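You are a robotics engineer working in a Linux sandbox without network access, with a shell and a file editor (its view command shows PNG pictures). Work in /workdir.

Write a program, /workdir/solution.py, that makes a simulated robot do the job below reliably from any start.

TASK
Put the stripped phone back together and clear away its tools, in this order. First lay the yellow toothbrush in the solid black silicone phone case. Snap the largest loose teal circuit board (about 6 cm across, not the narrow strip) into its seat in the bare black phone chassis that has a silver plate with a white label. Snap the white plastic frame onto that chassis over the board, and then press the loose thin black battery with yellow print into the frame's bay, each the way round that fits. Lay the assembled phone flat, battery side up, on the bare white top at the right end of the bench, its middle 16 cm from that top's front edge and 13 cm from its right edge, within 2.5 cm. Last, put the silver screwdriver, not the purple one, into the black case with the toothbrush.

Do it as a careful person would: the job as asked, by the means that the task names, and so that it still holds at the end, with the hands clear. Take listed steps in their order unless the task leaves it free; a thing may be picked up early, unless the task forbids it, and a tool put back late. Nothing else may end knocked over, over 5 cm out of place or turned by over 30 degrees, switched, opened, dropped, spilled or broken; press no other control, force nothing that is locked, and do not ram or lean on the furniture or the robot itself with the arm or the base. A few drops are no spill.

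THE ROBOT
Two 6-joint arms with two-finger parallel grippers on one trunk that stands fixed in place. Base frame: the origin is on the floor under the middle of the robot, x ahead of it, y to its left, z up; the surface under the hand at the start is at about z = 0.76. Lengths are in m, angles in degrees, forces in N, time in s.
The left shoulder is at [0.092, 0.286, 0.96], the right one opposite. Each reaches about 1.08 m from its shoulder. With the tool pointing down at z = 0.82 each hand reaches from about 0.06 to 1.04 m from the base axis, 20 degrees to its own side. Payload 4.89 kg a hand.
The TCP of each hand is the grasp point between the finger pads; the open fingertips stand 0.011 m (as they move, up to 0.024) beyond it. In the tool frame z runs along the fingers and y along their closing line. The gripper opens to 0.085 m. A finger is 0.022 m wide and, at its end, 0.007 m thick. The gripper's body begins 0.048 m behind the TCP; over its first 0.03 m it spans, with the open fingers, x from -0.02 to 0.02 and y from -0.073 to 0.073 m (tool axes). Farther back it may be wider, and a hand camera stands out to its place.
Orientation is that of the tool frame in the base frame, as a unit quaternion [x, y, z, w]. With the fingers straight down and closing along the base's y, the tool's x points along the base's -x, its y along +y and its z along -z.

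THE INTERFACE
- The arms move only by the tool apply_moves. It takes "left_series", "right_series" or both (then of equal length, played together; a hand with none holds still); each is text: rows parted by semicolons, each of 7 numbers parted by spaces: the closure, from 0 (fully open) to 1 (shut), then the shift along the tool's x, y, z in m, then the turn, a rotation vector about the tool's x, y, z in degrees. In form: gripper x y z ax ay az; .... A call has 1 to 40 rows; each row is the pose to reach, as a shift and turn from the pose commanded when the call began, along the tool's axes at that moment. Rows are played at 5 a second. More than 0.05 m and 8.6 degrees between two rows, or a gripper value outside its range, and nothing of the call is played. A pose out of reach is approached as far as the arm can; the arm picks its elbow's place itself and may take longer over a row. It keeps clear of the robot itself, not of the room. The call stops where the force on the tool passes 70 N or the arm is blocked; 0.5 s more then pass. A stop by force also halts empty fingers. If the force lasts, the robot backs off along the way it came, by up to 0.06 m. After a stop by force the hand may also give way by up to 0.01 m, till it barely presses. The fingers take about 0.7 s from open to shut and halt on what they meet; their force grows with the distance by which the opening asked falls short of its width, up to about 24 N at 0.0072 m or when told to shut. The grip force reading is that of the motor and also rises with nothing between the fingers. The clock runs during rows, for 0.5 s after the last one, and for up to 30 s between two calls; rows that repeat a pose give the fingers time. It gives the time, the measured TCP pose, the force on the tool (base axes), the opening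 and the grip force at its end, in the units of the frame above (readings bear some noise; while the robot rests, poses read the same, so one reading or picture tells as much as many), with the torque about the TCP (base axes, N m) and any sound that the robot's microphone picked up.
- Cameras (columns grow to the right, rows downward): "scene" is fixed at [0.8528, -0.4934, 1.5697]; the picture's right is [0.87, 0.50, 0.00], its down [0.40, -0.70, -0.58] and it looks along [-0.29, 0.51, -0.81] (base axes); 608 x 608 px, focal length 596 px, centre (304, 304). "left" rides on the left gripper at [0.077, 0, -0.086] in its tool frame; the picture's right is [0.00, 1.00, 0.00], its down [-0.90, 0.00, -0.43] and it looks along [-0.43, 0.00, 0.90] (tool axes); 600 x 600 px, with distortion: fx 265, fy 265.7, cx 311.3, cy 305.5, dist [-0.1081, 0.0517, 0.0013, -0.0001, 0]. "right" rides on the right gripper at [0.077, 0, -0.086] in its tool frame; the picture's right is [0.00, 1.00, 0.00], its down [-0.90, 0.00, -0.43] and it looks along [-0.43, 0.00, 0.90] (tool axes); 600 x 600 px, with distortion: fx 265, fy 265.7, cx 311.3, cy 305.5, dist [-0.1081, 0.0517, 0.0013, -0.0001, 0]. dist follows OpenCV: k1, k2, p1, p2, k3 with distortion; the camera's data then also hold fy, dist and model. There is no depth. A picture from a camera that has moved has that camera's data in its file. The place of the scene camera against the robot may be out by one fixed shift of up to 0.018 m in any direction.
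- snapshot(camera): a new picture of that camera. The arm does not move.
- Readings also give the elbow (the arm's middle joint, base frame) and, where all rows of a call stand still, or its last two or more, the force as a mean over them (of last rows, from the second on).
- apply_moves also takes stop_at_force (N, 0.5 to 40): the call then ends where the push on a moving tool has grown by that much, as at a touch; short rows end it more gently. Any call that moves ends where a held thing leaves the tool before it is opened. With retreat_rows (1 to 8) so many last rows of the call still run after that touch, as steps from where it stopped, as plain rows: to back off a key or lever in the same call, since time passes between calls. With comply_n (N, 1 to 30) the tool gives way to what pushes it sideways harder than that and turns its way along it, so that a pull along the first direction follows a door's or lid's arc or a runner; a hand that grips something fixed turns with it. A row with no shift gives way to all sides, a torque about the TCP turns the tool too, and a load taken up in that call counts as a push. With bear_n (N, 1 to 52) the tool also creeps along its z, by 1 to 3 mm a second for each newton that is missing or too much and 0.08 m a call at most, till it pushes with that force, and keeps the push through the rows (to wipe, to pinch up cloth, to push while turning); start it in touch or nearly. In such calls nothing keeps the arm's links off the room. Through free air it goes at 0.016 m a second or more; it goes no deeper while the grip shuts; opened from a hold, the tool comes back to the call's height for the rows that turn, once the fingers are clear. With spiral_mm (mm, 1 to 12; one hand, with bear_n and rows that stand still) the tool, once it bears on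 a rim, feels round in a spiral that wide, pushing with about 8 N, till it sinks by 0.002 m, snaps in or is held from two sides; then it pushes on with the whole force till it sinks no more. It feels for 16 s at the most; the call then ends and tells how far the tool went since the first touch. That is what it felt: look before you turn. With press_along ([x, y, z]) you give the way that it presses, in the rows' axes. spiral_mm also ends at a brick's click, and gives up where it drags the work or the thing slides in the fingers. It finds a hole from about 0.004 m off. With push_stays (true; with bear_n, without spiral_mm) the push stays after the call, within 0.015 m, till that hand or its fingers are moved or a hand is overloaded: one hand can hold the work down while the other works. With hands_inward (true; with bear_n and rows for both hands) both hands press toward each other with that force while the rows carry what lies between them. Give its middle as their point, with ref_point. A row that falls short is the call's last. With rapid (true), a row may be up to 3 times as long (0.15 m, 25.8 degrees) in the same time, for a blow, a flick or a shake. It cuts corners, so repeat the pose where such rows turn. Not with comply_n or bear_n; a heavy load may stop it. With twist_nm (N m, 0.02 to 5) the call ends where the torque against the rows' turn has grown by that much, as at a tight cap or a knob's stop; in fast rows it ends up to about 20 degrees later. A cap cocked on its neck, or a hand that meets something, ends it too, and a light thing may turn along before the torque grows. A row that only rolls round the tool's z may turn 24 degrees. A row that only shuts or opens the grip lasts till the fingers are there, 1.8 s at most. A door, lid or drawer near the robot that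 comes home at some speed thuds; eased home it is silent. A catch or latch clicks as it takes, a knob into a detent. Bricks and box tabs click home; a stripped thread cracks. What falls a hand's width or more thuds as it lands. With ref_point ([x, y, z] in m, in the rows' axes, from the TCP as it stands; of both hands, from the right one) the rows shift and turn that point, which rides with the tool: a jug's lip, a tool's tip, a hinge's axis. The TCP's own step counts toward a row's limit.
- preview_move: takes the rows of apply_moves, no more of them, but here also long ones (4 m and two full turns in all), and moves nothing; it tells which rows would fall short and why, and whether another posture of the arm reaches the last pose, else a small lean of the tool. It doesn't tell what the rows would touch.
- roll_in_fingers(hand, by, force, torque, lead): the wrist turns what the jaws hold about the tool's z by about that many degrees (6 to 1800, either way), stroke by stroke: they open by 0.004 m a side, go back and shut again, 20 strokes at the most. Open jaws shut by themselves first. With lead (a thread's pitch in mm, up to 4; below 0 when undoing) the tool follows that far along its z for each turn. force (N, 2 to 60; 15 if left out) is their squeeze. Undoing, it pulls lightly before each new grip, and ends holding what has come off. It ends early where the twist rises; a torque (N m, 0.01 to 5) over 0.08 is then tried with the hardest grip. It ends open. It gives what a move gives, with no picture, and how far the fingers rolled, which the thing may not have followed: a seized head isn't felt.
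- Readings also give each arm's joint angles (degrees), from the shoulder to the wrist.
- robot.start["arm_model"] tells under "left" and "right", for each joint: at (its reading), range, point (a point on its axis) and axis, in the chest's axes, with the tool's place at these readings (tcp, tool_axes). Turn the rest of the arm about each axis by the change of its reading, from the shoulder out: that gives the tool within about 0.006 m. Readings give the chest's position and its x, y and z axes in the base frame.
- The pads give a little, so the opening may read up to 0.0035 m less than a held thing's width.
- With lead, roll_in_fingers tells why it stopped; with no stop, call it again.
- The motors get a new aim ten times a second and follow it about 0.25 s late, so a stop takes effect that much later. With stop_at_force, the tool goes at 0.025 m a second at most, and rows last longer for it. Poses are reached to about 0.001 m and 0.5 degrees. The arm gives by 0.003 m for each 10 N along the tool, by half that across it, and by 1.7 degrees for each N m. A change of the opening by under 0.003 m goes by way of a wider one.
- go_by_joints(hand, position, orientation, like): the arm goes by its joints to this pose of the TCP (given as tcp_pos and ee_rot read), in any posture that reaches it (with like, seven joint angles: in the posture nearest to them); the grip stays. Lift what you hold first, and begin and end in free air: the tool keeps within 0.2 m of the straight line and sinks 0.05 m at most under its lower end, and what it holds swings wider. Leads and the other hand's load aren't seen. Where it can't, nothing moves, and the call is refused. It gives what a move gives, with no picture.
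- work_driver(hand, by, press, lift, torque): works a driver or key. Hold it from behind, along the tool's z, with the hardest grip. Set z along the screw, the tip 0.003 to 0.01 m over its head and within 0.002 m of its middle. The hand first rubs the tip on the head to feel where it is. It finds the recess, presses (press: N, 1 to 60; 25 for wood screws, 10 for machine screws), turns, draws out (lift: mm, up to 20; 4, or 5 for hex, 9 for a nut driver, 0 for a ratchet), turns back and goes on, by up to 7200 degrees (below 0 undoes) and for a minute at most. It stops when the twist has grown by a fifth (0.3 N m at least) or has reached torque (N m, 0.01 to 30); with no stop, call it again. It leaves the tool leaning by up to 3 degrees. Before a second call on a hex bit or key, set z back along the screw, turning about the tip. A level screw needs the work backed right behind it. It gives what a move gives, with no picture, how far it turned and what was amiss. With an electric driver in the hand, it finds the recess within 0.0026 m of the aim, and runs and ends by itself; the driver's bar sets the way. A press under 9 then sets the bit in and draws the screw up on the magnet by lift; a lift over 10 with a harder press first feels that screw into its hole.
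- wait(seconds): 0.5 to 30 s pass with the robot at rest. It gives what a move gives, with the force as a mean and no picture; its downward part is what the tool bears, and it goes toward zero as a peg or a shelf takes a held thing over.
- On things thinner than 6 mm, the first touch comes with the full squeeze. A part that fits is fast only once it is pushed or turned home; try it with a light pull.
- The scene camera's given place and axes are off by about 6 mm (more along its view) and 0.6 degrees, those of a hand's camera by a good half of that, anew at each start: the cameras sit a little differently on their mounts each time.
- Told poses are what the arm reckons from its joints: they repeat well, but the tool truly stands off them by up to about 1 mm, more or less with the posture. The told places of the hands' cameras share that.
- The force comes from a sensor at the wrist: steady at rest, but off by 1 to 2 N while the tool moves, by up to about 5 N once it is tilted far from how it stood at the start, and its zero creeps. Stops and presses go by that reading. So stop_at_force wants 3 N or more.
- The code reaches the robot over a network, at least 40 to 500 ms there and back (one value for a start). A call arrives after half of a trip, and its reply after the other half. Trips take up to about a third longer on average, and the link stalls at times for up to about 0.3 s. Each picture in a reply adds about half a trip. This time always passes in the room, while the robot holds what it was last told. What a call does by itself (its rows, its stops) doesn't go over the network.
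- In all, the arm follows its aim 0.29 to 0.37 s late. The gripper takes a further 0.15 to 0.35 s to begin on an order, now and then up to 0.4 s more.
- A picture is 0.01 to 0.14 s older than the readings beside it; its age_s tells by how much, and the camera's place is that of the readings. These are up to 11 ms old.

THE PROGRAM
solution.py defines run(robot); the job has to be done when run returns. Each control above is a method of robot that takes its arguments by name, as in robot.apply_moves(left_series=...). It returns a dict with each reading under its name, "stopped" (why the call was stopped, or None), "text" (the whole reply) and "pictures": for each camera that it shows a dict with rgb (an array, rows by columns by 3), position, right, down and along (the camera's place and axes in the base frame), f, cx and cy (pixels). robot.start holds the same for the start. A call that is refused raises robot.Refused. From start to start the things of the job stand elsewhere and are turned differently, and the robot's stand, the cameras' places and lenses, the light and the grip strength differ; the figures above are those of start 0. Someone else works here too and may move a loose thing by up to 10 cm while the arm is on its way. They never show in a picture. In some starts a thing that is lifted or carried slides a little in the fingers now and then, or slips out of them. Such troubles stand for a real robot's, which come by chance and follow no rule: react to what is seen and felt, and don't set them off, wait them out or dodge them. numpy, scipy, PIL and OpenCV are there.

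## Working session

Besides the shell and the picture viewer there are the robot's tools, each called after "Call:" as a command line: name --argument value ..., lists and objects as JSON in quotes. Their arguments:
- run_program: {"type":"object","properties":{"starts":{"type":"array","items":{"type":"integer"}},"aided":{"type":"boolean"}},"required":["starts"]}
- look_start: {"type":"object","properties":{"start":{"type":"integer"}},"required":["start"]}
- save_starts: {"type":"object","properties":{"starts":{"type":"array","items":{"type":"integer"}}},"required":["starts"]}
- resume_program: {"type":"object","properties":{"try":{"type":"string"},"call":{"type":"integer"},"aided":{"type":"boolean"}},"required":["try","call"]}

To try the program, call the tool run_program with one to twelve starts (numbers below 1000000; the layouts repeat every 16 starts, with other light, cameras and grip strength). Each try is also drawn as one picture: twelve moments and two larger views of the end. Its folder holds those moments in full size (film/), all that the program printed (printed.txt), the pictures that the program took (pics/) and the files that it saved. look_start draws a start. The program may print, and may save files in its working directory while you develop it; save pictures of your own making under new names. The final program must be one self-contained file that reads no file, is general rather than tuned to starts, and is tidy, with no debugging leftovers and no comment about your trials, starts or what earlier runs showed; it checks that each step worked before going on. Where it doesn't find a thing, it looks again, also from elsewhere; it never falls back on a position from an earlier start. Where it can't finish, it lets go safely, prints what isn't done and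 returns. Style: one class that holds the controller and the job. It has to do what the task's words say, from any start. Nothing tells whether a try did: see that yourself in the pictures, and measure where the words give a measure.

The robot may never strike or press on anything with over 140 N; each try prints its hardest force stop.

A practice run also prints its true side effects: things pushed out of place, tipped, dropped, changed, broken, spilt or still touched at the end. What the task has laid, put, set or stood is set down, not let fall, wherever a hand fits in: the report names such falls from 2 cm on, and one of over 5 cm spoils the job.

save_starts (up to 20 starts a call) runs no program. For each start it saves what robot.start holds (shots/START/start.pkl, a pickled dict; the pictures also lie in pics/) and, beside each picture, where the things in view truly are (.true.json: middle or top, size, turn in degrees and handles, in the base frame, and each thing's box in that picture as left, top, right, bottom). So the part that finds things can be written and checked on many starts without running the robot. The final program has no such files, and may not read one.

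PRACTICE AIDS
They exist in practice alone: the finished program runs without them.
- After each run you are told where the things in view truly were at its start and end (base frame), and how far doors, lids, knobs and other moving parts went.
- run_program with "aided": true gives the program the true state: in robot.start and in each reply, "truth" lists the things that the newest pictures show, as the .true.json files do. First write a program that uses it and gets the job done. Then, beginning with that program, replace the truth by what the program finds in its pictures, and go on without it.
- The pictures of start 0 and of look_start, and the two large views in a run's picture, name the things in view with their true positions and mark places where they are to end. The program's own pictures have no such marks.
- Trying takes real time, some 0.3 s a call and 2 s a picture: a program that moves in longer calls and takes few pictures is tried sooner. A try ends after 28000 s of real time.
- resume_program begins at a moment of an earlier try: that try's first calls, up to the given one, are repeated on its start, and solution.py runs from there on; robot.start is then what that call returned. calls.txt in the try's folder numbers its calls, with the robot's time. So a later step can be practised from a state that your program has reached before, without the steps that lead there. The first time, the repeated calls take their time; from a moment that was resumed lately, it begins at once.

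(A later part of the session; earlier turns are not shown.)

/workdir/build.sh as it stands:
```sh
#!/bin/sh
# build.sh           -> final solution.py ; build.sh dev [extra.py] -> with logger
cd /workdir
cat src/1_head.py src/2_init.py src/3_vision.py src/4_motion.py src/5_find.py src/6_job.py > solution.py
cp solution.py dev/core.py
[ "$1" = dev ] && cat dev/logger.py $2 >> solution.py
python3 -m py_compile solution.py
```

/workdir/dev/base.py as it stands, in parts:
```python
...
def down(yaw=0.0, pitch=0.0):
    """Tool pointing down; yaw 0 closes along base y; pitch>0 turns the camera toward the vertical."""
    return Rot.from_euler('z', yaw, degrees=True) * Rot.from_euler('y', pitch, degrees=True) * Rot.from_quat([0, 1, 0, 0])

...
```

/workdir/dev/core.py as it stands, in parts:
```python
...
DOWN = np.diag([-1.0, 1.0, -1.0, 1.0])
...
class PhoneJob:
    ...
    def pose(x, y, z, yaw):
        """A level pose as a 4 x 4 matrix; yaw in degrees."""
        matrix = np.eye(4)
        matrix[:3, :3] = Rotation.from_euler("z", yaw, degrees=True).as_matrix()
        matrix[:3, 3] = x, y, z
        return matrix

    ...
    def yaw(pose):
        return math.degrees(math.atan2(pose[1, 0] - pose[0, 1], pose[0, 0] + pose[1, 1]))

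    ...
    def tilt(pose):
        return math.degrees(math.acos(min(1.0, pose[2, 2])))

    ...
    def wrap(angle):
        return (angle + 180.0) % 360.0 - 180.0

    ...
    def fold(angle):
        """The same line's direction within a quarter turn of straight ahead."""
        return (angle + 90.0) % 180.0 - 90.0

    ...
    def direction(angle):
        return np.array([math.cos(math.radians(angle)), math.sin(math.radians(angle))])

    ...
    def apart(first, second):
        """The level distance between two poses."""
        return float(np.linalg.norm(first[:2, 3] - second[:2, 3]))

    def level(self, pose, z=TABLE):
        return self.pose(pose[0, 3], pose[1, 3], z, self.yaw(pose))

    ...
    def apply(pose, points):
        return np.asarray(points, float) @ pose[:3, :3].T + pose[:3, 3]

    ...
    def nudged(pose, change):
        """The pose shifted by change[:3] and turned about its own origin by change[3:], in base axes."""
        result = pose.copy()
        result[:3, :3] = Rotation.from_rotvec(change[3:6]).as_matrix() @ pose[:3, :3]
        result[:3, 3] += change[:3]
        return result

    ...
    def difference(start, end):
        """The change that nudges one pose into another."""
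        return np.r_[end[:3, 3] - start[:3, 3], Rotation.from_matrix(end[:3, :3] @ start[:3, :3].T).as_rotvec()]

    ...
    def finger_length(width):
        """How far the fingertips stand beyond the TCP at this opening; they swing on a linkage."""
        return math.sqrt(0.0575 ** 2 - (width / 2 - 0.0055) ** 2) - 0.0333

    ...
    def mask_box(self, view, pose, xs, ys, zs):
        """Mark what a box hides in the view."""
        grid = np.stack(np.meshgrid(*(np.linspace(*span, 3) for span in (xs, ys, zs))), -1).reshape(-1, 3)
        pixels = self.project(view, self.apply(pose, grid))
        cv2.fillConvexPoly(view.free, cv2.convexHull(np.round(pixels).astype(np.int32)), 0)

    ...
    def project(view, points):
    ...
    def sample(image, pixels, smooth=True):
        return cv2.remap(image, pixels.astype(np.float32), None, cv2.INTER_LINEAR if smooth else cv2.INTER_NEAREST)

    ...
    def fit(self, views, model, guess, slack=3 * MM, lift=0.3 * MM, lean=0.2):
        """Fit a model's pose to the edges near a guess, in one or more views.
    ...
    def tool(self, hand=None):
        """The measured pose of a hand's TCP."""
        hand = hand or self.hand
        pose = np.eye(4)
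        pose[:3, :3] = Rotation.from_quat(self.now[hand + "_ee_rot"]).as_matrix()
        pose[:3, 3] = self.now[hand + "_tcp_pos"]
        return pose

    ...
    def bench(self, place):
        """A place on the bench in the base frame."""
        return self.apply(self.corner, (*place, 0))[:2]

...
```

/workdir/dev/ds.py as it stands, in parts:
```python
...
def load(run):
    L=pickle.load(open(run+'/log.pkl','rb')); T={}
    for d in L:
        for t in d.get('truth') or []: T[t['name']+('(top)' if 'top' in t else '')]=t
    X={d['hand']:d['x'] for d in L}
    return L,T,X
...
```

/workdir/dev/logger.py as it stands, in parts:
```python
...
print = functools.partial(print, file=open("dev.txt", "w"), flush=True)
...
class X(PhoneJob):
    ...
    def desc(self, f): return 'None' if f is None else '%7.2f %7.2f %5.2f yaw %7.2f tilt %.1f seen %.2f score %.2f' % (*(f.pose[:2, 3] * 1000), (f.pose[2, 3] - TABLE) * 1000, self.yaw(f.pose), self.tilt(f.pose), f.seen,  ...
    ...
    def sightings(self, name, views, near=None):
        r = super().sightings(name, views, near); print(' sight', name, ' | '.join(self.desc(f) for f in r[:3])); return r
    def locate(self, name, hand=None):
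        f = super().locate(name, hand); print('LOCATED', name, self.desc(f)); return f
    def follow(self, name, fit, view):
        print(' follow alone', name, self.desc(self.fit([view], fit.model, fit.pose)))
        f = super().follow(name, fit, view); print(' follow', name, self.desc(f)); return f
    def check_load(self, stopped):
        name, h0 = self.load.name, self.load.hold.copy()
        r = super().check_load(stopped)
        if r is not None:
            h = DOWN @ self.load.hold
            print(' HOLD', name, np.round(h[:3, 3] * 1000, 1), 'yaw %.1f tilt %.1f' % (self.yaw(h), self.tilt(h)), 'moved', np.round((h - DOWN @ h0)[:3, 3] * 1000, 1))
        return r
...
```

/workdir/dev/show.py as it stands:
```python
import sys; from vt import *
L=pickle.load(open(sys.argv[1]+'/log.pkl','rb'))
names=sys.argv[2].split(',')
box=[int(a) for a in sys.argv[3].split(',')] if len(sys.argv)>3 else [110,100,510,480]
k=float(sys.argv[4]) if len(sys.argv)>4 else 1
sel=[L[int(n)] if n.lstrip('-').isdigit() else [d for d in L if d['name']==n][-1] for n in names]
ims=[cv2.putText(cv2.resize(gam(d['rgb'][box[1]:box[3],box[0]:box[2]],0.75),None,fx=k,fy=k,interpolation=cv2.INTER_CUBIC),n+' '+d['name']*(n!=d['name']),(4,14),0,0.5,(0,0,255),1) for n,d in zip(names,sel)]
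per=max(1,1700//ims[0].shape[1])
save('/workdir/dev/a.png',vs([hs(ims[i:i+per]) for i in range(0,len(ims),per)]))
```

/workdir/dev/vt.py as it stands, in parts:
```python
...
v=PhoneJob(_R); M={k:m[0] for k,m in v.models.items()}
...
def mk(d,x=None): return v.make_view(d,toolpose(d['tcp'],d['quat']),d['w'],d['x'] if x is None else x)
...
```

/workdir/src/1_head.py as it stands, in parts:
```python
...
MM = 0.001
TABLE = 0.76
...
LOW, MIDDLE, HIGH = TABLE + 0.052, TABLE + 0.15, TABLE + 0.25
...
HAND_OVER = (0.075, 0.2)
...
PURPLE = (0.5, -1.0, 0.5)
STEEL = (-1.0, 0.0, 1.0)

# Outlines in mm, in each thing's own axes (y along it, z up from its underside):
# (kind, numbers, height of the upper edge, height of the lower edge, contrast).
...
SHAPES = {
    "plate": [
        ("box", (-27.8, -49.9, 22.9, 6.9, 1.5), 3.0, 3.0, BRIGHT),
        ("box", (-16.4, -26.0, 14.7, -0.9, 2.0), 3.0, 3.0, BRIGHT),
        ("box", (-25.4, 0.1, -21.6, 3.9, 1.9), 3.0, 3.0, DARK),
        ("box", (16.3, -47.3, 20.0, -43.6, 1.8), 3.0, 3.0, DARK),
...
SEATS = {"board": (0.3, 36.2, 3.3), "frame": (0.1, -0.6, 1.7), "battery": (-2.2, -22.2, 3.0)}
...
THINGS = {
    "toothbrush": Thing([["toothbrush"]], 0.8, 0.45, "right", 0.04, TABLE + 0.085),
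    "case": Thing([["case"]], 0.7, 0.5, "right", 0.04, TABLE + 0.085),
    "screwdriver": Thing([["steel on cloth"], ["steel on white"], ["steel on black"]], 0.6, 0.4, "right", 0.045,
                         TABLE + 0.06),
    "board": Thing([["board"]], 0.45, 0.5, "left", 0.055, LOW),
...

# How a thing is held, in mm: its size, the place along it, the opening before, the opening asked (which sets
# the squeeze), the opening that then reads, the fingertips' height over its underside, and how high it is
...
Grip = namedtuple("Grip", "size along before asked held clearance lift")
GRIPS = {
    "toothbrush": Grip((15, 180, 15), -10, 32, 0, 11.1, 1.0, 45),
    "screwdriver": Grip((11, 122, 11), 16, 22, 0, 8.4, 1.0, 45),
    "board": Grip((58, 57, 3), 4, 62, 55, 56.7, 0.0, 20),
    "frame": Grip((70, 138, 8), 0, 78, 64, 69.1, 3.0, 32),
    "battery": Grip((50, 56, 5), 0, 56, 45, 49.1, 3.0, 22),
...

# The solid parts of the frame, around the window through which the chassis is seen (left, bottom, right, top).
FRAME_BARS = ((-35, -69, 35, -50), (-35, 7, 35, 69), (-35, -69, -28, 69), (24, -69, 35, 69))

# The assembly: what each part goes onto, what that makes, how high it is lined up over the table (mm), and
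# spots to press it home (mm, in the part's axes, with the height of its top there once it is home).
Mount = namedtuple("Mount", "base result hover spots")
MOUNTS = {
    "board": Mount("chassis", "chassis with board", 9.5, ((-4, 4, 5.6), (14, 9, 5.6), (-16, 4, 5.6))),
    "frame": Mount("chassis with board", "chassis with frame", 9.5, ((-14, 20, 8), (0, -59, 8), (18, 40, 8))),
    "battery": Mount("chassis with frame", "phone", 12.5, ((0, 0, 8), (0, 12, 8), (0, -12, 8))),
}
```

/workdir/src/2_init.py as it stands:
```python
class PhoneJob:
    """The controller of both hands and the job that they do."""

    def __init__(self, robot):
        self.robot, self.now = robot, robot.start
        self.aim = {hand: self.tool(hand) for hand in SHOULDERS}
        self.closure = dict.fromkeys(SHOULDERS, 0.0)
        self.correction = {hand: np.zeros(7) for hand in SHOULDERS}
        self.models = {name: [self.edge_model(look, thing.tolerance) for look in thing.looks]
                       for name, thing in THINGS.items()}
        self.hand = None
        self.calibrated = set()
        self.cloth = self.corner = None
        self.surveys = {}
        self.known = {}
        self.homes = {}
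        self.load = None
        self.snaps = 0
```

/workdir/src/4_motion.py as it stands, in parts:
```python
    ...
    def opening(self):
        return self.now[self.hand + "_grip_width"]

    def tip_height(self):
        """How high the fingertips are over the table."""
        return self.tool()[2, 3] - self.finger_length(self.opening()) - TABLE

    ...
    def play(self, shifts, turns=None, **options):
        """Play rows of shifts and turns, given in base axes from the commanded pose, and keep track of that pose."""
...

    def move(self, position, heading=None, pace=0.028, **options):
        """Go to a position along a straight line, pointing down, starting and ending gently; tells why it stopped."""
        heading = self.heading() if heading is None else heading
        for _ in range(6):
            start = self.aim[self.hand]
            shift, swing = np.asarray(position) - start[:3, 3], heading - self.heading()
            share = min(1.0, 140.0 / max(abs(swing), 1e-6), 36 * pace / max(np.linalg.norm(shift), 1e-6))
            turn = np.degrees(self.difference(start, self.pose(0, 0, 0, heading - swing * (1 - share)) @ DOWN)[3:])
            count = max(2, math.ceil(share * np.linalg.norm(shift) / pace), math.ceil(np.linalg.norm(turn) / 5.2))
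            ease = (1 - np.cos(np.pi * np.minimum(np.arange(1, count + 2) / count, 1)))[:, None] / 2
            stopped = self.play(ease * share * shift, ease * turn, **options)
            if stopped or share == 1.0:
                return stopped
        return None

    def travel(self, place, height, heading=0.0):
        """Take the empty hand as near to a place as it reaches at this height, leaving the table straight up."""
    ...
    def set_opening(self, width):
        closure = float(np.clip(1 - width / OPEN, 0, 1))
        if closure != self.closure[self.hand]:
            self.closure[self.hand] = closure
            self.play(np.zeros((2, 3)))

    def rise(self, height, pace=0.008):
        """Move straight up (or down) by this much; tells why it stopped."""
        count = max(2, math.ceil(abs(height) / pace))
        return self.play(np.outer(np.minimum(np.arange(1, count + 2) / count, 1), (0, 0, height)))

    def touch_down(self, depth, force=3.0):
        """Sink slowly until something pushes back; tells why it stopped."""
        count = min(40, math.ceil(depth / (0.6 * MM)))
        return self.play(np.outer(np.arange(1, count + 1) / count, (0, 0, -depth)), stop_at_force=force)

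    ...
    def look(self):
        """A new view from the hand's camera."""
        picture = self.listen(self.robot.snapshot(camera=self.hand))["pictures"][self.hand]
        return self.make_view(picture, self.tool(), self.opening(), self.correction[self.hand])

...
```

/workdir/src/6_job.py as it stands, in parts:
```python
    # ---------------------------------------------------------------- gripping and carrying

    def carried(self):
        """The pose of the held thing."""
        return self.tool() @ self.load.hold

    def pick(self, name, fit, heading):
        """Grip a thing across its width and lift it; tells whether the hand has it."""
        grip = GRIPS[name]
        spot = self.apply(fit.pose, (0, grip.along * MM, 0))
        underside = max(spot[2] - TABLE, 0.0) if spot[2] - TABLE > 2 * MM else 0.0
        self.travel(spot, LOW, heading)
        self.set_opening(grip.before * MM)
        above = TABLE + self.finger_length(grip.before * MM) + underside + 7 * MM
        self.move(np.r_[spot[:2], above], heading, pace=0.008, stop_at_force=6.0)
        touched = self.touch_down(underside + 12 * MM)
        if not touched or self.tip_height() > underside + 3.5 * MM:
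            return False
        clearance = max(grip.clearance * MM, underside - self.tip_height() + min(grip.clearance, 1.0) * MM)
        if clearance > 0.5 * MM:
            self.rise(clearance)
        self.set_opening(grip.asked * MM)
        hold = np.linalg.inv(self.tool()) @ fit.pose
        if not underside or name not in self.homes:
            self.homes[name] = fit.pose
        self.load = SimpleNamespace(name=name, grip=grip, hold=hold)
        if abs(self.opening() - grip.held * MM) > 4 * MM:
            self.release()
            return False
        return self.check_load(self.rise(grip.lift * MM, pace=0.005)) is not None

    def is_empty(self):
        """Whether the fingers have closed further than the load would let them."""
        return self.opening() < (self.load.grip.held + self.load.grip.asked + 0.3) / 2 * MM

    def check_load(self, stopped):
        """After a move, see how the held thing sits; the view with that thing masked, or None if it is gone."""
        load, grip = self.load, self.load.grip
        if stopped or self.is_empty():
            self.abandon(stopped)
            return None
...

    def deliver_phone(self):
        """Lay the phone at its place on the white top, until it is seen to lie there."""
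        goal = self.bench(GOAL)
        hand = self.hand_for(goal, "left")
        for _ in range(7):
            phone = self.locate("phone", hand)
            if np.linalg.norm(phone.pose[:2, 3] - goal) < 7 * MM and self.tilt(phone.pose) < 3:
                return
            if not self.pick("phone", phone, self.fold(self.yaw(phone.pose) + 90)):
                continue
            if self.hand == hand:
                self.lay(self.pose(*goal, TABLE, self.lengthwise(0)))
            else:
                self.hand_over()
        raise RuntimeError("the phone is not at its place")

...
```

View /workdir/dev/a.png

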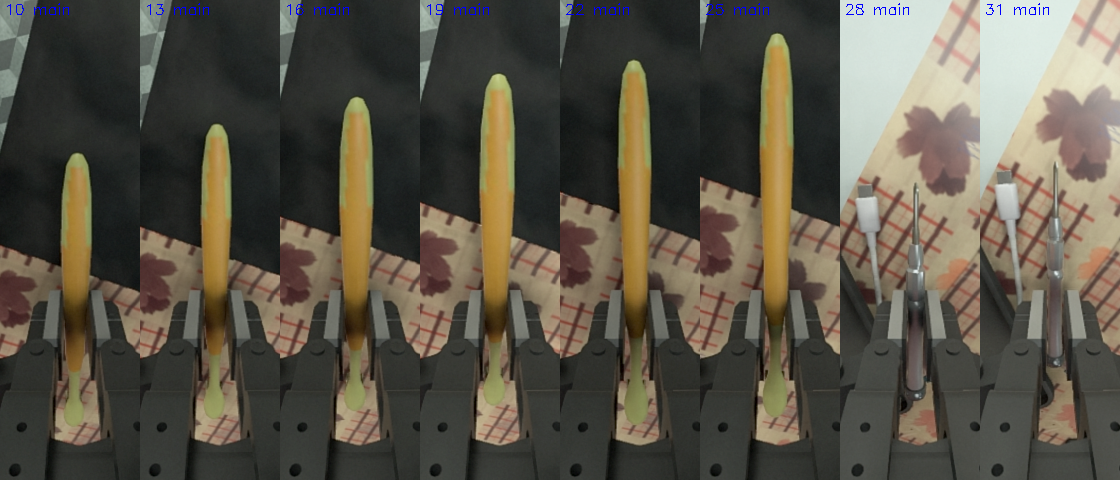

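```bash
cd /workdir; sed -n '/BAL screwdriver 9/,$p' runs/013_start5/dev.txt | cut -c1-150 | head -50; python3 dev/show.py runs/013_start5 32,33,34,35 110,60,510,500 1
```

```text
BAL screwdriver 9 w 8.4 g 0.1 P31 [0.747, -0.046, 0.765] 89 [0.759, 0.771] tip 18.6
   c169 334 r 758.7 -39.6 tip 2.0 yaw 29.9 gap 0.0 -0.0 0.2 -0.0 w 8.0 Fz 0.0 g 0.0
   c170 336 r 758.7 -39.6 tip 2.4 yaw 29.9 gap 0.0 -0.0 0.3 -0.0 w 22.0 Fz 0.1 g 0.0
   c171 338 r 758.6 -39.8 tip 29.8 yaw 29.9 gap -0.1 -0.2 -0.4 -0.0 w 22.0 Fz -0.7 g 0.2
   c172 339 r 789.7 -22.0 tip 36.1 yaw 29.9 gap 0.0 -0.2 -0.0 0.0 w 22.0 Fz -0.2 g 0.0
   c173 341 r 789.5 -21.4 tip 49.4 yaw 29.9 gap -0.2 0.4 -0.0 0.0 w 85.2 Fz 0.2 g 0.0
  P32 c174 inspect
 sight screwdriver  751.95  -44.33 -0.01 yaw  -61.02 tilt 0.0 seen 1.00 score 0.54 |  778.30  -29.47 -0.01 yaw  119.01 tilt 0.0 seen 1.00 score 0.34
LOCATED screwdriver  751.95  -44.33 -0.01 yaw  -61.02 tilt 0.0 seen 1.00 score 0.54
   c175 346 r 765.4 -36.4 tip 41.1 yaw 29.0 gap -0.5 0.2 -0.3 -0.0 w 85.2 Fz -0.1 g 0.0
   c176 348 r 765.4 -36.3 tip 27.8 yaw 29.0 gap -0.4 0.2 -0.2 -0.0 w 22.4 Fz -0.1 g 0.0
   c177 350 r 765.8 -36.3 tip 7.4 yaw 29.0 gap -0.1 0.3 0.4 -0.0 w 22.4 Fz 1.3 g 0.0 6.0
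   c178 352 r 765.7 -36.6 tip 6.9 yaw 29.0 gap -0.2 -0.1 11.8 -0.0 w 22.4 Fz 1.7 g 0.5 3.0 TOUCH
   c179 353 r 765.6 -36.4 tip 27.9 yaw 29.0 gap -0.1 0.2 -0.2 0.0 w 22.4 Fz -0.5 g 0.0
   c180 355 r 792.0 -22.8 tip 36.1 yaw 29.0 gap 0.7 -0.3 -0.0 -0.0 w 22.4 Fz -0.5 g 0.0
   c181 357 r 792.1 -22.8 tip 49.4 yaw 29.0 gap 0.6 -0.2 -0.0 -0.0 w 85.2 Fz 0.0 g 0.1
  P33 c182 inspect
 sight screwdriver  751.97  -44.42 -0.01 yaw  -60.92 tilt 0.0 seen 1.00 score 0.53
LOCATED screwdriver  751.97  -44.42 -0.01 yaw  -60.92 tilt 0.0 seen 1.00 score 0.53
   c183 361 r 772.2 -32.9 tip 41.4 yaw 29.0 gap 0.1 0.3 0.0 -0.1 w 85.2 Fz 0.5 g 0.0
   c184 363 r 772.2 -32.9 tip 28.1 yaw 29.0 gap 0.1 0.3 0.0 -0.1 w 22.4 Fz 0.1 g 0.1
   c185 365 r 772.3 -32.6 tip 12.0 yaw 29.0 gap 0.2 0.6 5.0 -0.1 w 22.4 Fz -0.9 g 0.1 6.0 TOUCH
   c186 368 r 772.6 -32.9 tip 7.2 yaw 29.0 gap 0.3 -0.3 7.2 0.0 w 22.4 Fz 0.8 g 0.4 3.0 TOUCH
   c187 370 r 772.5 -33.0 tip 27.6 yaw 29.0 gap -0.1 -0.1 -0.5 0.0 w 22.4 Fz -0.5 g 0.1
   c188 371 r 791.3 -22.1 tip 36.3 yaw 29.0 gap -0.0 0.5 0.2 -0.1 w 22.4 Fz 0.2 g 0.0
   c189 374 r 791.4 -22.2 tip 49.7 yaw 29.0 gap 0.1 0.2 0.2 -0.1 w 85.2 Fz 0.1 g 0.0
  P34 c190 inspect
 sight screwdriver  750.92  -44.70 -0.00 yaw  -60.97 tilt 0.0 seen 1.00 score 0.55
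LOCATED screwdriver  750.92  -44.70 -0.00 yaw  -60.97 tilt 0.0 seen 1.00 score 0.55
   c191 378 r 777.0 -30.4 tip 41.2 yaw 29.0 gap -0.2 -0.3 -0.2 -0.1 w 85.2 Fz 0.1 g 0.0
   c192 380 r 777.0 -30.3 tip 27.8 yaw 29.0 gap -0.1 -0.1 -0.3 -0.0 w 22.4 Fz -0.5 g 0.1
   c193 382 r 778.0 -29.7 tip 12.5 yaw 29.0 gap 0.8 0.4 5.5 -0.1 w 22.4 Fz 2.7 g 0.3 6.0 TOUCH
   c194 387 r 777.9 -29.7 tip -0.1 yaw 29.0 gap -0.1 0.0 -0.6 -0.0 w 22.4 Fz 1.0 g 0.0 3.0
truth toothbrush [0.579, -0.028, 0.768] 20.0 0 [0.76, 0.775]
truth silver screwdriver [0.747, -0.045, 0.765] 124.0 89 [0.759, 0.771]
truth black silicone case [0.778, -0.102, 0.769] 99.0 4 [0.76, 0.778]
truth phone chassis [0.793, 0.119, 0.763] -91.0 0 [0.76, 0.766]
truth main circuit board [0.691, 0.081, 0.761] -91.0 0 [0.76, 0.762]
truth white phone frame [0.65, 0.24, 0.764] -90.0 0 [0.76, 0.768]
truth phone battery [0.84, 0.24, 0.762] -90.0 0 [0.76, 0.765]Traceback (most recent call last):
  File "/workdir/dev/show.py", line 6, in <module>
    sel=[L[int(n)] if n.lstrip('-').isdigit() else [d for d in L if d['name']==n][-1] for n in names]
         ~^^^^^^^^
IndexError: list index out of range
```

View /workdir/dev/a.png

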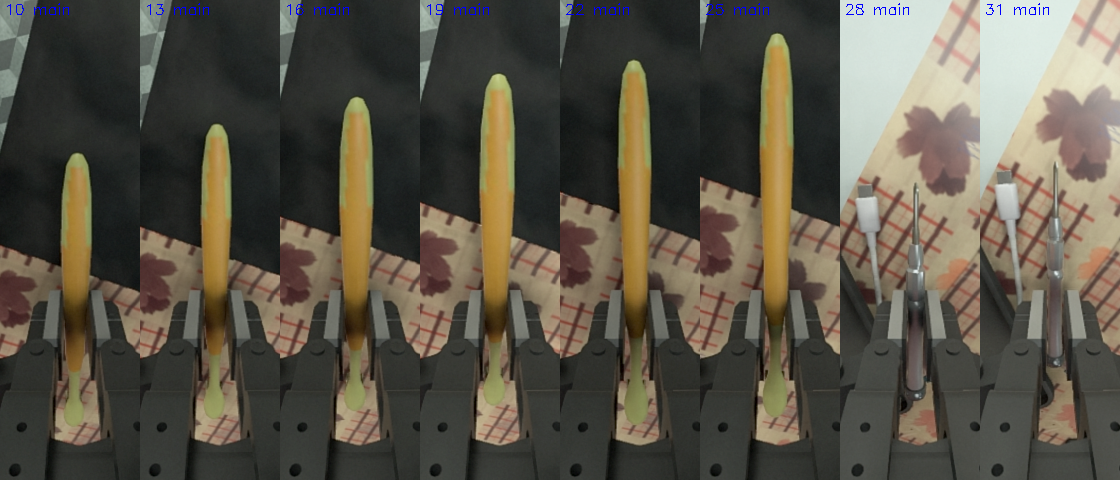

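```bash
cd /workdir; ./build.sh; cat > dev/t2.py <<'E'
from vt import *
import glob
m=v.models['toothbrush'][0]
def hyp(view,g):
    out=[]
    pivot=view.tool@np.array([0,0,.017,1])
    for a in (-24,-12,0,12,24):
        R=Rotation.from_rotvec(view.tool[:3,1]*np.radians(a)).as_matrix()
        p=g.copy(); p[:3,:3]=R@g[:3,:3]; p[:3,3]=pivot[:3]+R@(g[:3,3]-pivot[:3])-(0,0,.003*(a!=0))
        f=v.fit([view],m,p,slack=2e-3,lift=.3e-3,lean=.2)
        along=(f.pose[:3,3]-p[:3,3])@p[:3,1]
        out.append('%.2f(%+.0f)'%(f.score,along*1000))
    return out
for run in ['009_start1','012_start5','013_start5','011_start2','011_start6','012_start7','012_start9','010_start1','012_start11']:
    L=pickle.load(open('/workdir/runs/%s/log.pkl'%run,'rb')); n=0
    for k,d in enumerate(L):
        if d['load'] and d['load'][0]=='toothbrush' and (run!='013_start5' or d['name']=='main') and (n<2 or run=='013_start5'):
            n+=1
            view=mk(d); t=[t for t in d['truth'] if t['name']=='toothbrush']
            print(run,k,'tilt',t[0]['tilt'] if t else '?','yaw %.0f'%v.yaw(DOWN@d['load'][1]),*hyp(view,view.tool@d['load'][1]))
E
cd dev; python3 t2.py
```

```text
009_start1 10 tilt 0 yaw -90 0.40(+2) 0.57(-2) 0.62(+2) 0.51(+3) 0.57(-2)
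009_start1 11 tilt 11 yaw -90 0.52(-5) 0.49(-2) 0.57(-1) 0.66(-0) 0.44(-1)
012_start5 10 tilt 1 yaw -90 0.61(-1) 0.63(-0) 0.70(+2) 0.59(+2) 0.32(+2)
012_start5 11 tilt 23 yaw -90 0.36(-0) 0.40(-2) 0.38(-3) 0.57(-2) 0.52(-2)
013_start5 10 tilt 9 yaw -90 0.64(-6) 0.63(-2) 0.60(+2) 0.51(+1) 0.27(+2)
013_start5 13 tilt 6 yaw -90 0.53(-8) 0.54(-1) 0.43(+1) 0.50(-0) 0.40(+4)
013_start5 16 tilt 10 yaw -90 0.35(-2) 0.54(+1) 0.63(+2) 0.49(+1) 0.42(+2)
013_start5 19 tilt 11 yaw -90 0.47(-2) 0.64(-1) 0.73(-2) 0.53(+1) 0.41(+1)
013_start5 22 tilt 0 yaw -90 0.55(-3) 0.69(-6) 0.63(-2) 0.55(+0) 0.31(-3)
013_start5 25 tilt 0 yaw -90 0.39(-5) 0.67(-3) 0.67(-2) 0.44(-4) 0.37(-4)
011_start2 10 tilt 0 yaw 90 0.58(-4) 0.47(+0) 0.73(-0) 0.41(-1) 0.34(+1)
011_start2 11 tilt 0 yaw 90 0.52(-3) 0.50(+1) 0.87(-0) 0.54(+2) 0.37(+2)
011_start6 10 tilt 0 yaw 90 0.39(-3) 0.42(+4) 0.69(-2) 0.44(-1) 0.27(-1)
011_start6 11 tilt 1 yaw 90 0.52(-3) 0.70(-6) 0.83(-1) 0.69(+0) 0.37(+1)
012_start7 10 tilt 0 yaw 90 0.51(-1) 0.56(-2) 0.63(+0) 0.53(-1) 0.35(+1)
012_start7 11 tilt 0 yaw 90 0.51(-3) 0.50(-4) 0.70(-1) 0.53(-0) 0.36(+1)
012_start9 10 tilt 0 yaw -90 0.59(-4) 0.79(+1) 0.68(+2) 0.52(+0) 0.34(+1)
012_start9 11 tilt 0 yaw -90 0.70(-1) 0.70(-5) 0.74(-1) 0.40(+1) 0.40(+1)
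010_start1 10 tilt 0 yaw -90 0.57(-2) 0.55(-1) 0.71(+2) 0.48(+4) 0.42(+1)
010_start1 11 tilt 1 yaw -90 0.60(-2) 0.73(-5) 0.73(-1) 0.42(+2) 0.36(-2)
012_start11 10 tilt 0 yaw 90 0.43(+0) 0.48(-1) 0.73(+0) 0.43(-0) 0.35(+2)
012_start11 11 tilt 1 yaw 90 0.55(-4) 0.56(-3) 0.77(-1) 0.54(+1) 0.31(+2)
```

```bash
cd /workdir/dev && cat > t3.py <<'E'
from vt import *
import glob
m=v.models['toothbrush'][0]
W=np.array((-0.6,1.6,-1.0))
def share(view,g,k=0.7):
    pts=np.c_[m.xy*(k,0.95),m.upper]
    px=v.project(view,v.apply(g,pts))[None]
    free=v.sample(view.free,px,False)[0]>0
    c=np.log(v.sample(view.rgb,px)[0]+12)@W
    ends=np.abs(m.xy[:,1])>0.055
    return '%.2f/%.2f'%((c[free]>0.17).mean(),(c[free&ends]>0.17).mean()), np.round(np.percentile(c[free&ends],[5,25,50]),2)
for run in sorted(glob.glob('/workdir/runs/009*')+glob.glob('/workdir/runs/01[0-3]*')):
    L=pickle.load(open(run+'/log.pkl','rb')); out=[]; h=None
    for k,d in enumerate(L):
        if d['load'] and d['load'][0]=='toothbrush' and ('013' not in run or d['name']=='main') and (len(out)<2 or '013' in run):
            view=mk(d); t=[t for t in d['truth'] if t['name']=='toothbrush']
            h=d['load'][1] if h is None or '013' in run else h
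            s=share(view,view.tool@h)
            out.append('t%s %s %s'%(t[0]['tilt'] if t else '?',*s))
    print(run[14:],' | '.join(out))
E
python3 t3.py
```

```text
009_start0 t0 0.99/1.00 [0.54 0.58 0.6 ] | t0 0.97/1.00 [0.5  0.54 0.58]
009_start1 t0 0.98/1.00 [0.32 0.34 0.4 ] | t11 0.88/1.00 [0.28 0.43 0.46]
010_start0 t0 0.98/1.00 [0.53 0.57 0.59] | t0 0.98/1.00 [0.5  0.55 0.58]
010_start1 t0 0.80/1.00 [0.35 0.37 0.45] | t1 0.84/1.00 [0.38 0.42 0.44]
010_start2 t0 1.00/1.00 [0.49 0.51 0.54] | t0 0.97/1.00 [0.48 0.52 0.55]
010_start4 t0 0.90/1.00 [0.46 0.49 0.51] | t0 0.83/0.92 [0.16 0.24 0.58]
011_start0 t0 0.99/1.00 [0.54 0.57 0.6 ] | t0 0.97/1.00 [0.52 0.55 0.58]
011_start2 t0 0.99/1.00 [0.48 0.51 0.54] | t0 0.99/1.00 [0.47 0.52 0.55]
011_start3 t0 1.00/1.00 [0.46 0.49 0.53] | t0 0.98/1.00 [0.45 0.49 0.55]
011_start6 t0 1.00/1.00 [0.42 0.45 0.55] | t1 0.93/1.00 [0.37 0.5  0.52]
012_start10 t0 1.00/1.00 [0.47 0.5  0.54] | t0 0.98/1.00 [0.44 0.5  0.54]
012_start11 t0 0.96/1.00 [0.34 0.4  0.48] | t1 0.96/1.00 [0.35 0.43 0.46]
012_start12 t0 1.00/1.00 [0.28 0.45 0.47] | t0 0.95/1.00 [0.43 0.46 0.48]
012_start5 t1 0.97/1.00 [0.6  0.62 0.67] | t23 0.87/1.00 [0.55 0.58 0.61]
012_start6 t0 1.00/1.00 [0.48 0.5  0.55] | t0 0.95/1.00 [0.4  0.51 0.53]
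012_start7 t0 0.98/1.00 [0.44 0.47 0.54] | t0 0.98/1.00 [0.42 0.49 0.53]
012_start8 t0 1.00/1.00 [0.5  0.53 0.56] | t0 0.99/1.00 [0.48 0.55 0.57]
012_start9 t0 0.97/1.00 [0.41 0.44 0.52] | t0 0.96/1.00 [0.45 0.48 0.5 ]
013_start5 t9 0.98/1.00 [0.49 0.58 0.62] | t6 0.94/1.00 [0.53 0.62 0.67] | t10 0.98/1.00 [0.45 0.56 0.6 ] | t11 1.00/1.00 [0.43 0.55 0.6 ] | t0 1.00/1.00 [0.42 0.62 0.68] | t0 1.00/1.00 [0.47 0.58 0.65]
```

```bash
cd /workdir/dev && python3 - <<'E'
s=open('t3.py').read()
a=s.index('    free='); b=s.index('for run in')
s=s[:a]+'''    c=np.log(v.sample(view.rgb,px)[0]+12)@W
    return ['%.2f'%(c[e]>0.17).mean() for e in (m.xy[:,1]<-0.055,m.xy[:,1]>0.055)]
'''+s[b:]
open('t3.py','w').write(s)
E
python3 t3.py
```

```text
009_start0 t0 1.00 1.00 | t0 1.00 1.00
009_start1 t0 1.00 0.89 | t11 1.00 0.00
010_start0 t0 1.00 1.00 | t0 1.00 1.00
010_start1 t0 1.00 1.00 | t1 1.00 1.00
010_start2 t0 1.00 1.00 | t0 1.00 1.00
010_start4 t0 1.00 1.00 | t0 0.92 0.95
011_start0 t0 1.00 1.00 | t0 1.00 1.00
011_start2 t0 1.00 1.00 | t0 1.00 1.00
011_start3 t0 1.00 1.00 | t0 1.00 1.00
011_start6 t0 1.00 1.00 | t1 1.00 1.00
012_start10 t0 1.00 1.00 | t0 1.00 1.00
012_start11 t0 1.00 1.00 | t1 1.00 1.00
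012_start12 t0 1.00 1.00 | t0 1.00 1.00
012_start5 t1 1.00 1.00 | t23 1.00 0.26
012_start6 t0 1.00 1.00 | t0 1.00 1.00
012_start7 t0 1.00 1.00 | t0 1.00 1.00
012_start8 t0 1.00 1.00 | t0 1.00 1.00
012_start9 t0 1.00 1.00 | t0 1.00 0.95
013_start5 t9 1.00 0.32 | t6 1.00 0.34 | t10 1.00 0.50 | t11 1.00 0.48 | t0 1.00 1.00 | t0 1.00 1.00
```

```bash
cd /workdir && cp -r src dev/src_012 && python3 - <<'E'
p='src/1_head.py'; s=open(p).read()
s=s.replace('Grip((15, 180, 15), -10, 32, 0, 11.1, 1.0, 45)','Grip((15, 180, 15), 13, 28, 0, 10.3, 1.0, 45)')
s=s.replace('Grip((11, 122, 11), 16, 22, 0, 8.4, 1.0, 45)','Grip((11, 122, 11), 5, 20, 0, 8.4, 1.0, 45)')
s=s.replace('its size, the place along it, the opening before','its size, its balance point, the opening before')
s=s.replace('STEEL = (-1.0, 0.0, 1.0)\n','STEEL = (-1.0, 0.0, 1.0)\nLIME = (-0.6, 1.6, -1.0)\n')
s=s.replace('# The solid parts of the frame','TOOLS = ("toothbrush", "screwdriver")\n\n# The solid parts of the frame')
open(p,'w').write(s)

p='src/4_motion.py'; s=open(p).read()
s=s.replace('''    def move(self, position, heading=None, pace=0.028, **options):
        """Go to a position along a straight line, pointing down, starting and ending gently; tells why it stopped."""
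        heading = self.heading() if heading is None else heading
''','''    def move(self, position, heading, pace=0.028, lean=(0, 0, 0), **options):
        """Go to a position along a straight line, pointing down, starting and ending gently; tells why it stopped."""
''')
s=s.replace('''            turn = np.degrees(self.difference(start, self.pose(0, 0, 0, heading - swing * (1 - share)) @ DOWN)[3:])
''','''            end = self.nudged(self.pose(0, 0, 0, heading - swing * (1 - share)) @ DOWN, np.r_[0, 0, 0, lean])
            turn = np.degrees(self.difference(start, end)[3:])
''')
open(p,'w').write(s)

s=open('src/6_job.py').read()
tail=s[s.index('    def deliver_phone(self'):]
new='''    # ---------------------------------------------------------------- gripping and carrying

    def carried(self):
        """The pose of the held thing."""
        return self.tool() @ self.load.hold

    def beyond_outline(self, shape, pose, points):
        """How far points lie outside the box that outlines a shape at this pose; below zero inside."""
        _, _, right, top, radius = np.array(SHAPES[shape][0][1]) * MM
        over = np.abs(self.apply(np.linalg.inv(pose), points)[..., :2]) - (right - radius, top - radius)
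        return np.linalg.norm(np.maximum(over, 0), axis=-1) + np.minimum(over.max(-1), 0) - radius

    def grip_spot(self, name, pose):
        """Where to grip a thing: at its balance point or, for a tool, as near to it as keeps off the case's rim."""
        grip = GRIPS[name]
        across, along = np.meshgrid(np.outer((-1, 1), grip.before / 2 + np.array((0, 4, 8))), np.arange(-12, 13, 4))
        fingers = np.c_[across.ravel(), along.ravel(), np.zeros(across.size)]

        def room(shift):
            places = self.apply(pose, (fingers + (0, grip.along + shift, 0)) * MM)
            return min(np.abs(self.beyond_outline("case", self.known["case"], places) + 3 * MM).min(), 7 * MM)

        shift = max(sorted(range(-36, 25, 4), key=abs), key=room) if name in TOOLS else 0
        return self.apply(pose, (0, (grip.along + shift) * MM, 0))

    def pick(self, name, fit, heading):
        """Grip a thing across its width, leaning with it if it is propped up, and lift it; tells whether that worked."""
        grip, pose = GRIPS[name], fit.pose.copy()
        if name in TOOLS or (self.tilt(pose) < 2 and pose[2, 3] < TABLE + 2 * MM):
            pose = self.level(pose)
        spot, normal = self.grip_spot(name, pose), pose[:3, 2]
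        self.travel(spot, LOW, heading)
        self.set_opening(grip.before * MM)
        above = spot + normal * self.finger_length(grip.before * MM) + (0, 0, 7 * MM)
        stopped = self.move(above, heading, pace=0.008, lean=np.cross((0, 0, 1), normal), stop_at_force=6.0)
        if not (stopped or self.touch_down(spot[2] - TABLE + 12 * MM)):
            return False
        short = self.tip_height() - (spot[2] - TABLE)
        if short > (grip.size[2] + 1) * MM:
            return False
        clearance = grip.clearance * MM - max(short + MM, 0) * (short > MM) - min(short + MM, 0)
        if clearance > 0.5 * MM:
            self.rise(clearance)
        self.set_opening(grip.asked * MM)
        if name in TOOLS:
            pose[2, 3] += max(short, 0)
        if pose[2, 3] < TABLE + MM or name not in self.homes:
            self.homes[name] = pose
        self.load = SimpleNamespace(name=name, grip=grip, hold=np.linalg.inv(self.tool()) @ pose, ends=None)
        if abs(self.opening() - grip.held * MM) > 4 * MM:
            self.release()
            return False
        if name == "toothbrush":
            self.load.ends = self.brush_ends(self.look())
        lift = max(grip.lift * MM + TABLE - pose[2, 3], 0.015)
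        return self.check_load(self.rise(lift, pace=0.005)) is not None

    def is_empty(self):
        """Whether the fingers have closed further than the load would let them."""
        return self.opening() < (self.load.grip.held + self.load.grip.asked + 0.3) / 2 * MM

    def brush_ends(self, view):
        """How much of each end of the held toothbrush shows where it was when it was gripped."""
        model = self.models["toothbrush"][0]
        pixels = self.project(view, self.apply(self.carried(), np.c_[model.xy * (0.78, 0.95), model.upper]))
        shown = np.log(self.sample(view.rgb, pixels[None])[0] + 12.0) @ LIME > 0.17
        return np.array([shown[side * model.xy[:, 1] > 0.055].mean() for side in (-1, 1)])

    def mask_thing(self, view, name, pose):
        """Mark what a thing hides in the view."""
        width, length, height = GRIPS[name].size
        solid = FRAME_BARS if name == "frame" else [(-width / 2, -length / 2, width / 2, length / 2)]
        for left, bottom, right, top in np.array(solid) * MM:
            self.mask_box(view, pose, (left, right), (bottom, top), (0, height * MM))
        return view

    def check_load(self, stopped):
        """After a move, see how the held thing sits; the view with that thing masked, or None if it is given up."""
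        load = self.load
        if stopped or self.is_empty():
            return self.abandon(stopped)
        view = self.look()
        if load.name == "toothbrush" and np.any(self.brush_ends(view) < load.ends - 0.35):
            print("The toothbrush has tipped in the fingers.")
            return self.set_down()
        if load.name not in TOOLS:
            model = self.models[load.name][0]
            firm = self.fit([view], model, self.carried(), lift=0.5 * MM, lean=0.5)
            slid = self.fit([view], model, self.carried(), slack=8 * MM, lift=3 * MM, lean=5.0)
            fit = slid if slid.score > firm.score + 0.1 else firm
            if fit.score < 0.85 * THINGS[load.name].least:
                return self.abandon(None)
            load.hold = np.linalg.inv(self.tool()) @ fit.pose
        return self.mask_thing(view, load.name, self.carried())

    def tool_for(self, pose):
        """The position and heading of the upright hand that bring the held thing to a level pose."""
        hold = DOWN @ self.load.hold
        heading = self.wrap(self.yaw(pose) - self.yaw(hold))
        return pose[:3, 3] - self.apply(self.pose(0, 0, 0, heading), hold[:3, 3]), heading

    def lengthwise(self, heading):
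        """The yaw of the held thing that lays it along a heading without turning the hand round."""
        return heading + math.copysign(90, self.yaw(DOWN @ self.load.hold))

    def carry(self, pose, height=None):
        """Take the held thing to a pose with its underside this many mm over the table; tells why it stopped."""
        height = self.load.grip.lift if height is None else height
        return self.move(*self.tool_for(self.level(pose, TABLE + height * MM)), pace=0.016)

    def escort(self, pose):
        """Carry the held thing to a pose, the long toothbrush in short hops; the last view, or None if it is given up."""
        start, view = self.carried(), None
        swing = self.tool_for(pose)[1] - self.heading()
        way = self.apart(start, pose) + 0.05 * abs(math.radians(swing))
        hops = math.ceil(way / 0.04) if self.load.name == "toothbrush" else 1
        for share in np.linspace(0, 1, max(hops, 1) + 1)[1:]:
            place = start[:3, 3] + share * (pose[:3, 3] - start[:3, 3])
            view = self.check_load(self.carry(self.pose(*place, self.yaw(pose) - (1 - share) * swing)))
            if view is None:
                break
        return view

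    def release(self):
        """Open the fingers a little and draw them up."""
        self.known[self.load.name] = self.level(self.carried(), max(self.carried()[2, 3], TABLE))
        before, self.load = self.load.grip.before, None
        self.set_opening(max(before * MM, self.opening() + 4 * MM))
        self.rise(0.028)

    def set_down(self, rest=4 * MM):
        """Lower the held thing until it rests, and let go.

        One that touches higher than it can rest has tipped in the fingers: a loose grip lets it swing level.
        """
        self.touch_down(self.carried()[2, 3] - TABLE + 8 * MM)
        if self.carried()[2, 3] > TABLE + rest and not self.is_empty():
            if self.load.grip.held - self.load.grip.asked > 3.5:
                self.set_opening(self.opening() - 0.7 * MM)
            self.touch_down(self.carried()[2, 3] - TABLE + 4 * MM)
        self.release()

    def abandon(self, stopped):
        """Give up a grip: note where a lost thing fell, or put back one that may still be held."""
        name = self.load.name
        gone = "left the tool" in (stopped or "") or self.is_empty()
        if not gone:
            stopped = self.carry(self.carried()) or self.carry(self.homes[name])
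            gone = "left the tool" in (stopped or "") or self.is_empty()
        if gone:
            self.known[name], self.load = self.level(self.carried()), None
        else:
            self.set_down()
        print(f"The {name} was {'lost' if gone else 'put back'}.")

    def follow(self, name, fit, view):
        """Refit a thing in a view in which another one covers it partly; None if it is no longer to be seen."""
        again = self.fit([view], fit.model, fit.pose)
        if again.score > THINGS[name].least:
            return again
        return next((other for other in self.sightings(name, [view], fit.pose) if other.score > THINGS[name].least), None)

    # ---------------------------------------------------------------- the assembly

    @staticmethod
    def seat(name, base):
        """The pose of a part in its seat."""
        seat = np.eye(4)
        seat[:3, 3] = np.array(SEATS[name]) * MM
        return base.pose @ seat

    def line_up(self, name, base):
        """Bring the held part just over its seat, or else give up the grip; the base's fit, or None if it is gone."""
        mount, grip = MOUNTS[name], self.load.grip
        height = grip.lift
        for _ in range(6):
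            planned = self.tool_for(self.seat(name, base))
            view = self.check_load(self.carry(self.seat(name, base), height))
            if view is None:
                return base
            base = self.follow(mount.base, base, view)
            if base is None or self.tilt(self.carried()) > 3:
                break
            self.known[mount.base] = base.pose
            position, heading = self.tool_for(self.seat(name, base))
            change = np.linalg.norm(position[:2] - planned[0][:2]) + abs(heading - planned[1]) * MM
            if height == mount.hover and change < 1.2 * MM:
                if change < 0.4 * MM or not self.carry(self.seat(name, base), height):
                    return base
                break
            if change > 8 * MM and height == mount.hover:
                self.rise((grip.lift - height) * MM)
            height = mount.hover if change < 8 * MM else grip.lift
        self.abandon(self.now["stopped"])
        return base

    def touch(self, pose, spot):
        """Bring the closed fingertips down on a spot (mm) of a part; tells whether they met it."""
        place, heading = self.apply(pose, np.array(spot) * MM), self.fold(self.yaw(pose) + 90)
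        self.travel(place, LOW, heading)
        self.set_opening(0.0)
        above = place + (0, 0, self.finger_length(0.0) + 8 * MM)
        return self.move(above, heading, pace=0.008, stop_at_force=6.0) or self.touch_down(14 * MM)

    def press_home(self, name, base, snaps):
        """Press on a part in its seat, spot after spot, until the count of snaps has grown."""
        for spot in MOUNTS[name].spots:
            if self.snaps == snaps:
                if self.touch(self.seat(name, base), spot):
                    self.play(np.outer((0.3, 0.6, 1, 1, 1), (0, 0, -4 * MM)))
                self.rise(0.024)

    def drag(self, name, pose, target):
        """Slide a part toward another pose under the closed fingertips."""
        spot = MOUNTS[name].spots[0]
        shift = self.apply(target, np.array(spot) * MM) - self.apply(pose, np.array(spot) * MM)
        if self.touch(pose, spot):
            swing = self.wrap(self.yaw(target) - self.yaw(pose))
            self.move(self.tool()[:3, 3] + (*shift[:2], 0), self.heading() + swing, pace=0.002, bear_n=3.0)
        self.rise(0.024)
        self.known[name] = target

    def clear_of(self, base, pose):
        """A pose a little further out from the base, on the side where a part lies."""
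        steps = [0.02 * self.direction(self.yaw(base.pose) + turn) for turn in (0, 90, 180, 270)]
        places = [pose[:3, 3] + (*step, 0) for step in steps]
        return self.pose(*max(places, key=lambda place: self.beyond_outline("tray", base.pose, place)), self.yaw(pose))

    def snap_in(self, name):
        """Put a part in its seat and press it home, until it has snapped and is seen to sit there.

        A part that has fallen where the fingers cannot pinch it is slid into its seat or clear of the chassis.
        """
        mount, snaps, base, misses, slides = MOUNTS[name], self.snaps, None, 0, 0
        for _ in range(12):
            base = base or self.locate(mount.base, "left")
            part = self.locate(name, "left")
            beyond = self.beyond_outline("tray", base.pose, part.pose[:3, 3])
            if beyond < 0.04:
                base = self.follow(mount.base, base, self.mask_thing(part.view, name, part.pose)) or base
                self.known[mount.base] = base.pose
            near = self.apart(part.pose, self.seat(name, base)) < 0.012
            if slides < 3 and (near or (misses and beyond < -0.012)):
                self.drag(name, part.pose, self.seat(name, base))
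                self.press_home(name, base, snaps)
                slides += 1
            elif misses > (beyond > 0.045):
                self.drag(name, part.pose, self.clear_of(base, part.pose))
                misses = 0
            elif self.pick(name, part, self.grip_heading(part.pose, base.pose)):
                base, misses, slides = self.line_up(name, base), 0, 0
                if self.load:
                    self.touch_down((mount.hover + 4) * MM)
                    self.release()
                    self.press_home(name, base, snaps)
            else:
                misses += 1
            if self.snaps > snaps:
                self.known[mount.result] = self.known[mount.base]
                self.locate(mount.result, "left")
                return
        raise RuntimeError(f"the {name} did not snap in")

    def grip_heading(self, start, end):
        """Of the two ways to grip a thing across, the one that turns the wrist least between two poses."""
        swing = self.wrap(self.yaw(end) - self.yaw(start))
        headings = [self.wrap(self.yaw(start) + turn) for turn in (90, -90)]
        return min(headings, key=lambda heading: max(abs(heading), abs(self.wrap(heading + swing))))

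    # ---------------------------------------------------------------- laying things down

    def lies_in_case(self, name, pose, case):
        """Whether a tool is inside the rim; of the toothbrush, which is longer than the case, the handle's end is not."""
        ends = (-20, 87) if name == "toothbrush" else (-60, 60)
        return self.beyond_outline("case", case.pose, self.apply(pose, np.outer(ends, (0, MM, 0)))).max() < -5 * MM

    def place_in_case(self, name, case):
        """The pose for the held tool: along the case, each tool in its own half, the brush's head on the floor."""
        yaw = self.lengthwise(self.fold(self.yaw(case.pose) + 90))
        head = np.sign(math.cos(math.radians(yaw - self.yaw(case.pose))))
        x, y = (-13, -21 * head) if name == "toothbrush" else (13, 0)
        return self.pose(*self.apply(case.pose, (x * MM, y * MM, 0)), yaw)

    def hand_over(self):
        """Leave the held thing on the white top, where the other hand reaches it."""
        self.lay(self.pose(*self.bench(HAND_OVER), TABLE, self.lengthwise(0)))

    def lay(self, pose):
        """Take the held thing along the bare front of the bench to a pose and set it down."""
        start, end, front = self.carried()[:2, 3], pose[:2, 3], self.bench(HAND_OVER)[0]
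        route = [(front, start[1]), (front, end[1]), end] if self.apart(self.carried(), pose) > 0.04 else [end]
        for place in route:
            stop = self.pose(*place, TABLE, self.yaw(pose))
            if self.apart(self.carried(), stop) > 3 * MM and self.escort(stop) is None:
                return
        self.set_down()

    def stow(self, name):
        """Lay a tool in the case, until it is seen to lie there."""
        for _ in range(8):
            case = self.locate("case")
            hand = self.hand
            tool = self.locate(name, hand)
            if self.lies_in_case(name, tool.pose, case):
                return
            if not self.pick(name, tool, self.fold(self.yaw(tool.pose) + 90)):
                continue
            if self.hand != hand:
                self.hand_over()
                continue
            for _ in range(3):
                planned = self.place_in_case(name, case)
                view = self.escort(planned)
                case = view and self.follow("case", case, view)
                if not case or self.apart(planned, self.place_in_case(name, case)) < 0.01:
                    break
            if not self.load:
                continue
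            if not case or self.carry(self.place_in_case(name, case)):
                self.abandon(self.now["stopped"])
            else:
                self.set_down(rest=0.017)
        raise RuntimeError(f"the {name} is not in the case")

'''
open('src/6_job.py','w').write(new+tail)
p='src/1_head.py'; s=open(p).read()
a=s.index('# The assembly: what each'); b=s.index('class PhoneJob') if 'class PhoneJob' in s else len(s)
s=s[:a]+'''# The assembly: what each part goes onto, what that makes, how high it is lined up over the table (mm), and
# spots on its top to press it home (mm, in its own axes).
Mount = namedtuple("Mount", "base result hover spots")
MOUNTS = {
    "board": Mount("chassis", "chassis with board", 9.5, ((-4, 4, 2.3), (14, 9, 2.3), (-16, 4, 2.3))),
    "frame": Mount("chassis with board", "chassis with frame", 9.5, ((-14, 20, 6.4), (0, -59, 6.4), (18, 40, 6.4))),
    "battery": Mount("chassis with frame", "phone", 12.5, ((0, 0, 5), (0, 12, 5), (0, -12, 5))),
}


'''
open(p,'w').write(s)
p='dev/logger.py'; s=open(p).read()
s=s.replace('''        print(' follow alone', name, self.desc(self.fit([view], fit.model, fit.pose)))
''','')
s=s.replace('''    def check_load(self, stopped):''','''    def brush_ends(self, view):
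        r = super().brush_ends(view); print(' ends', r.round(2)); return r
    def pick(self, name, fit, heading):
        r = super().pick(name, fit, heading); print('PICK', name, r); return r
    def drag(self, name, pose, target):
        print('DRAG', name, np.round((target - pose)[:2, 3] * 1000, 1), '%.1f' % self.wrap(self.yaw(target) - self.yaw(pose))); super().drag(name, pose, target)
    def check_load(self, stopped):''')
open(p,'w').write(s)
E
tail -3 src/1_head.py | cat -A | cut -c1-40; head -3 src/2_init.py; ./build.sh dev
```

```text
}$
$
$
class PhoneJob:
    """The controller of both hands and the job that they do."""
```

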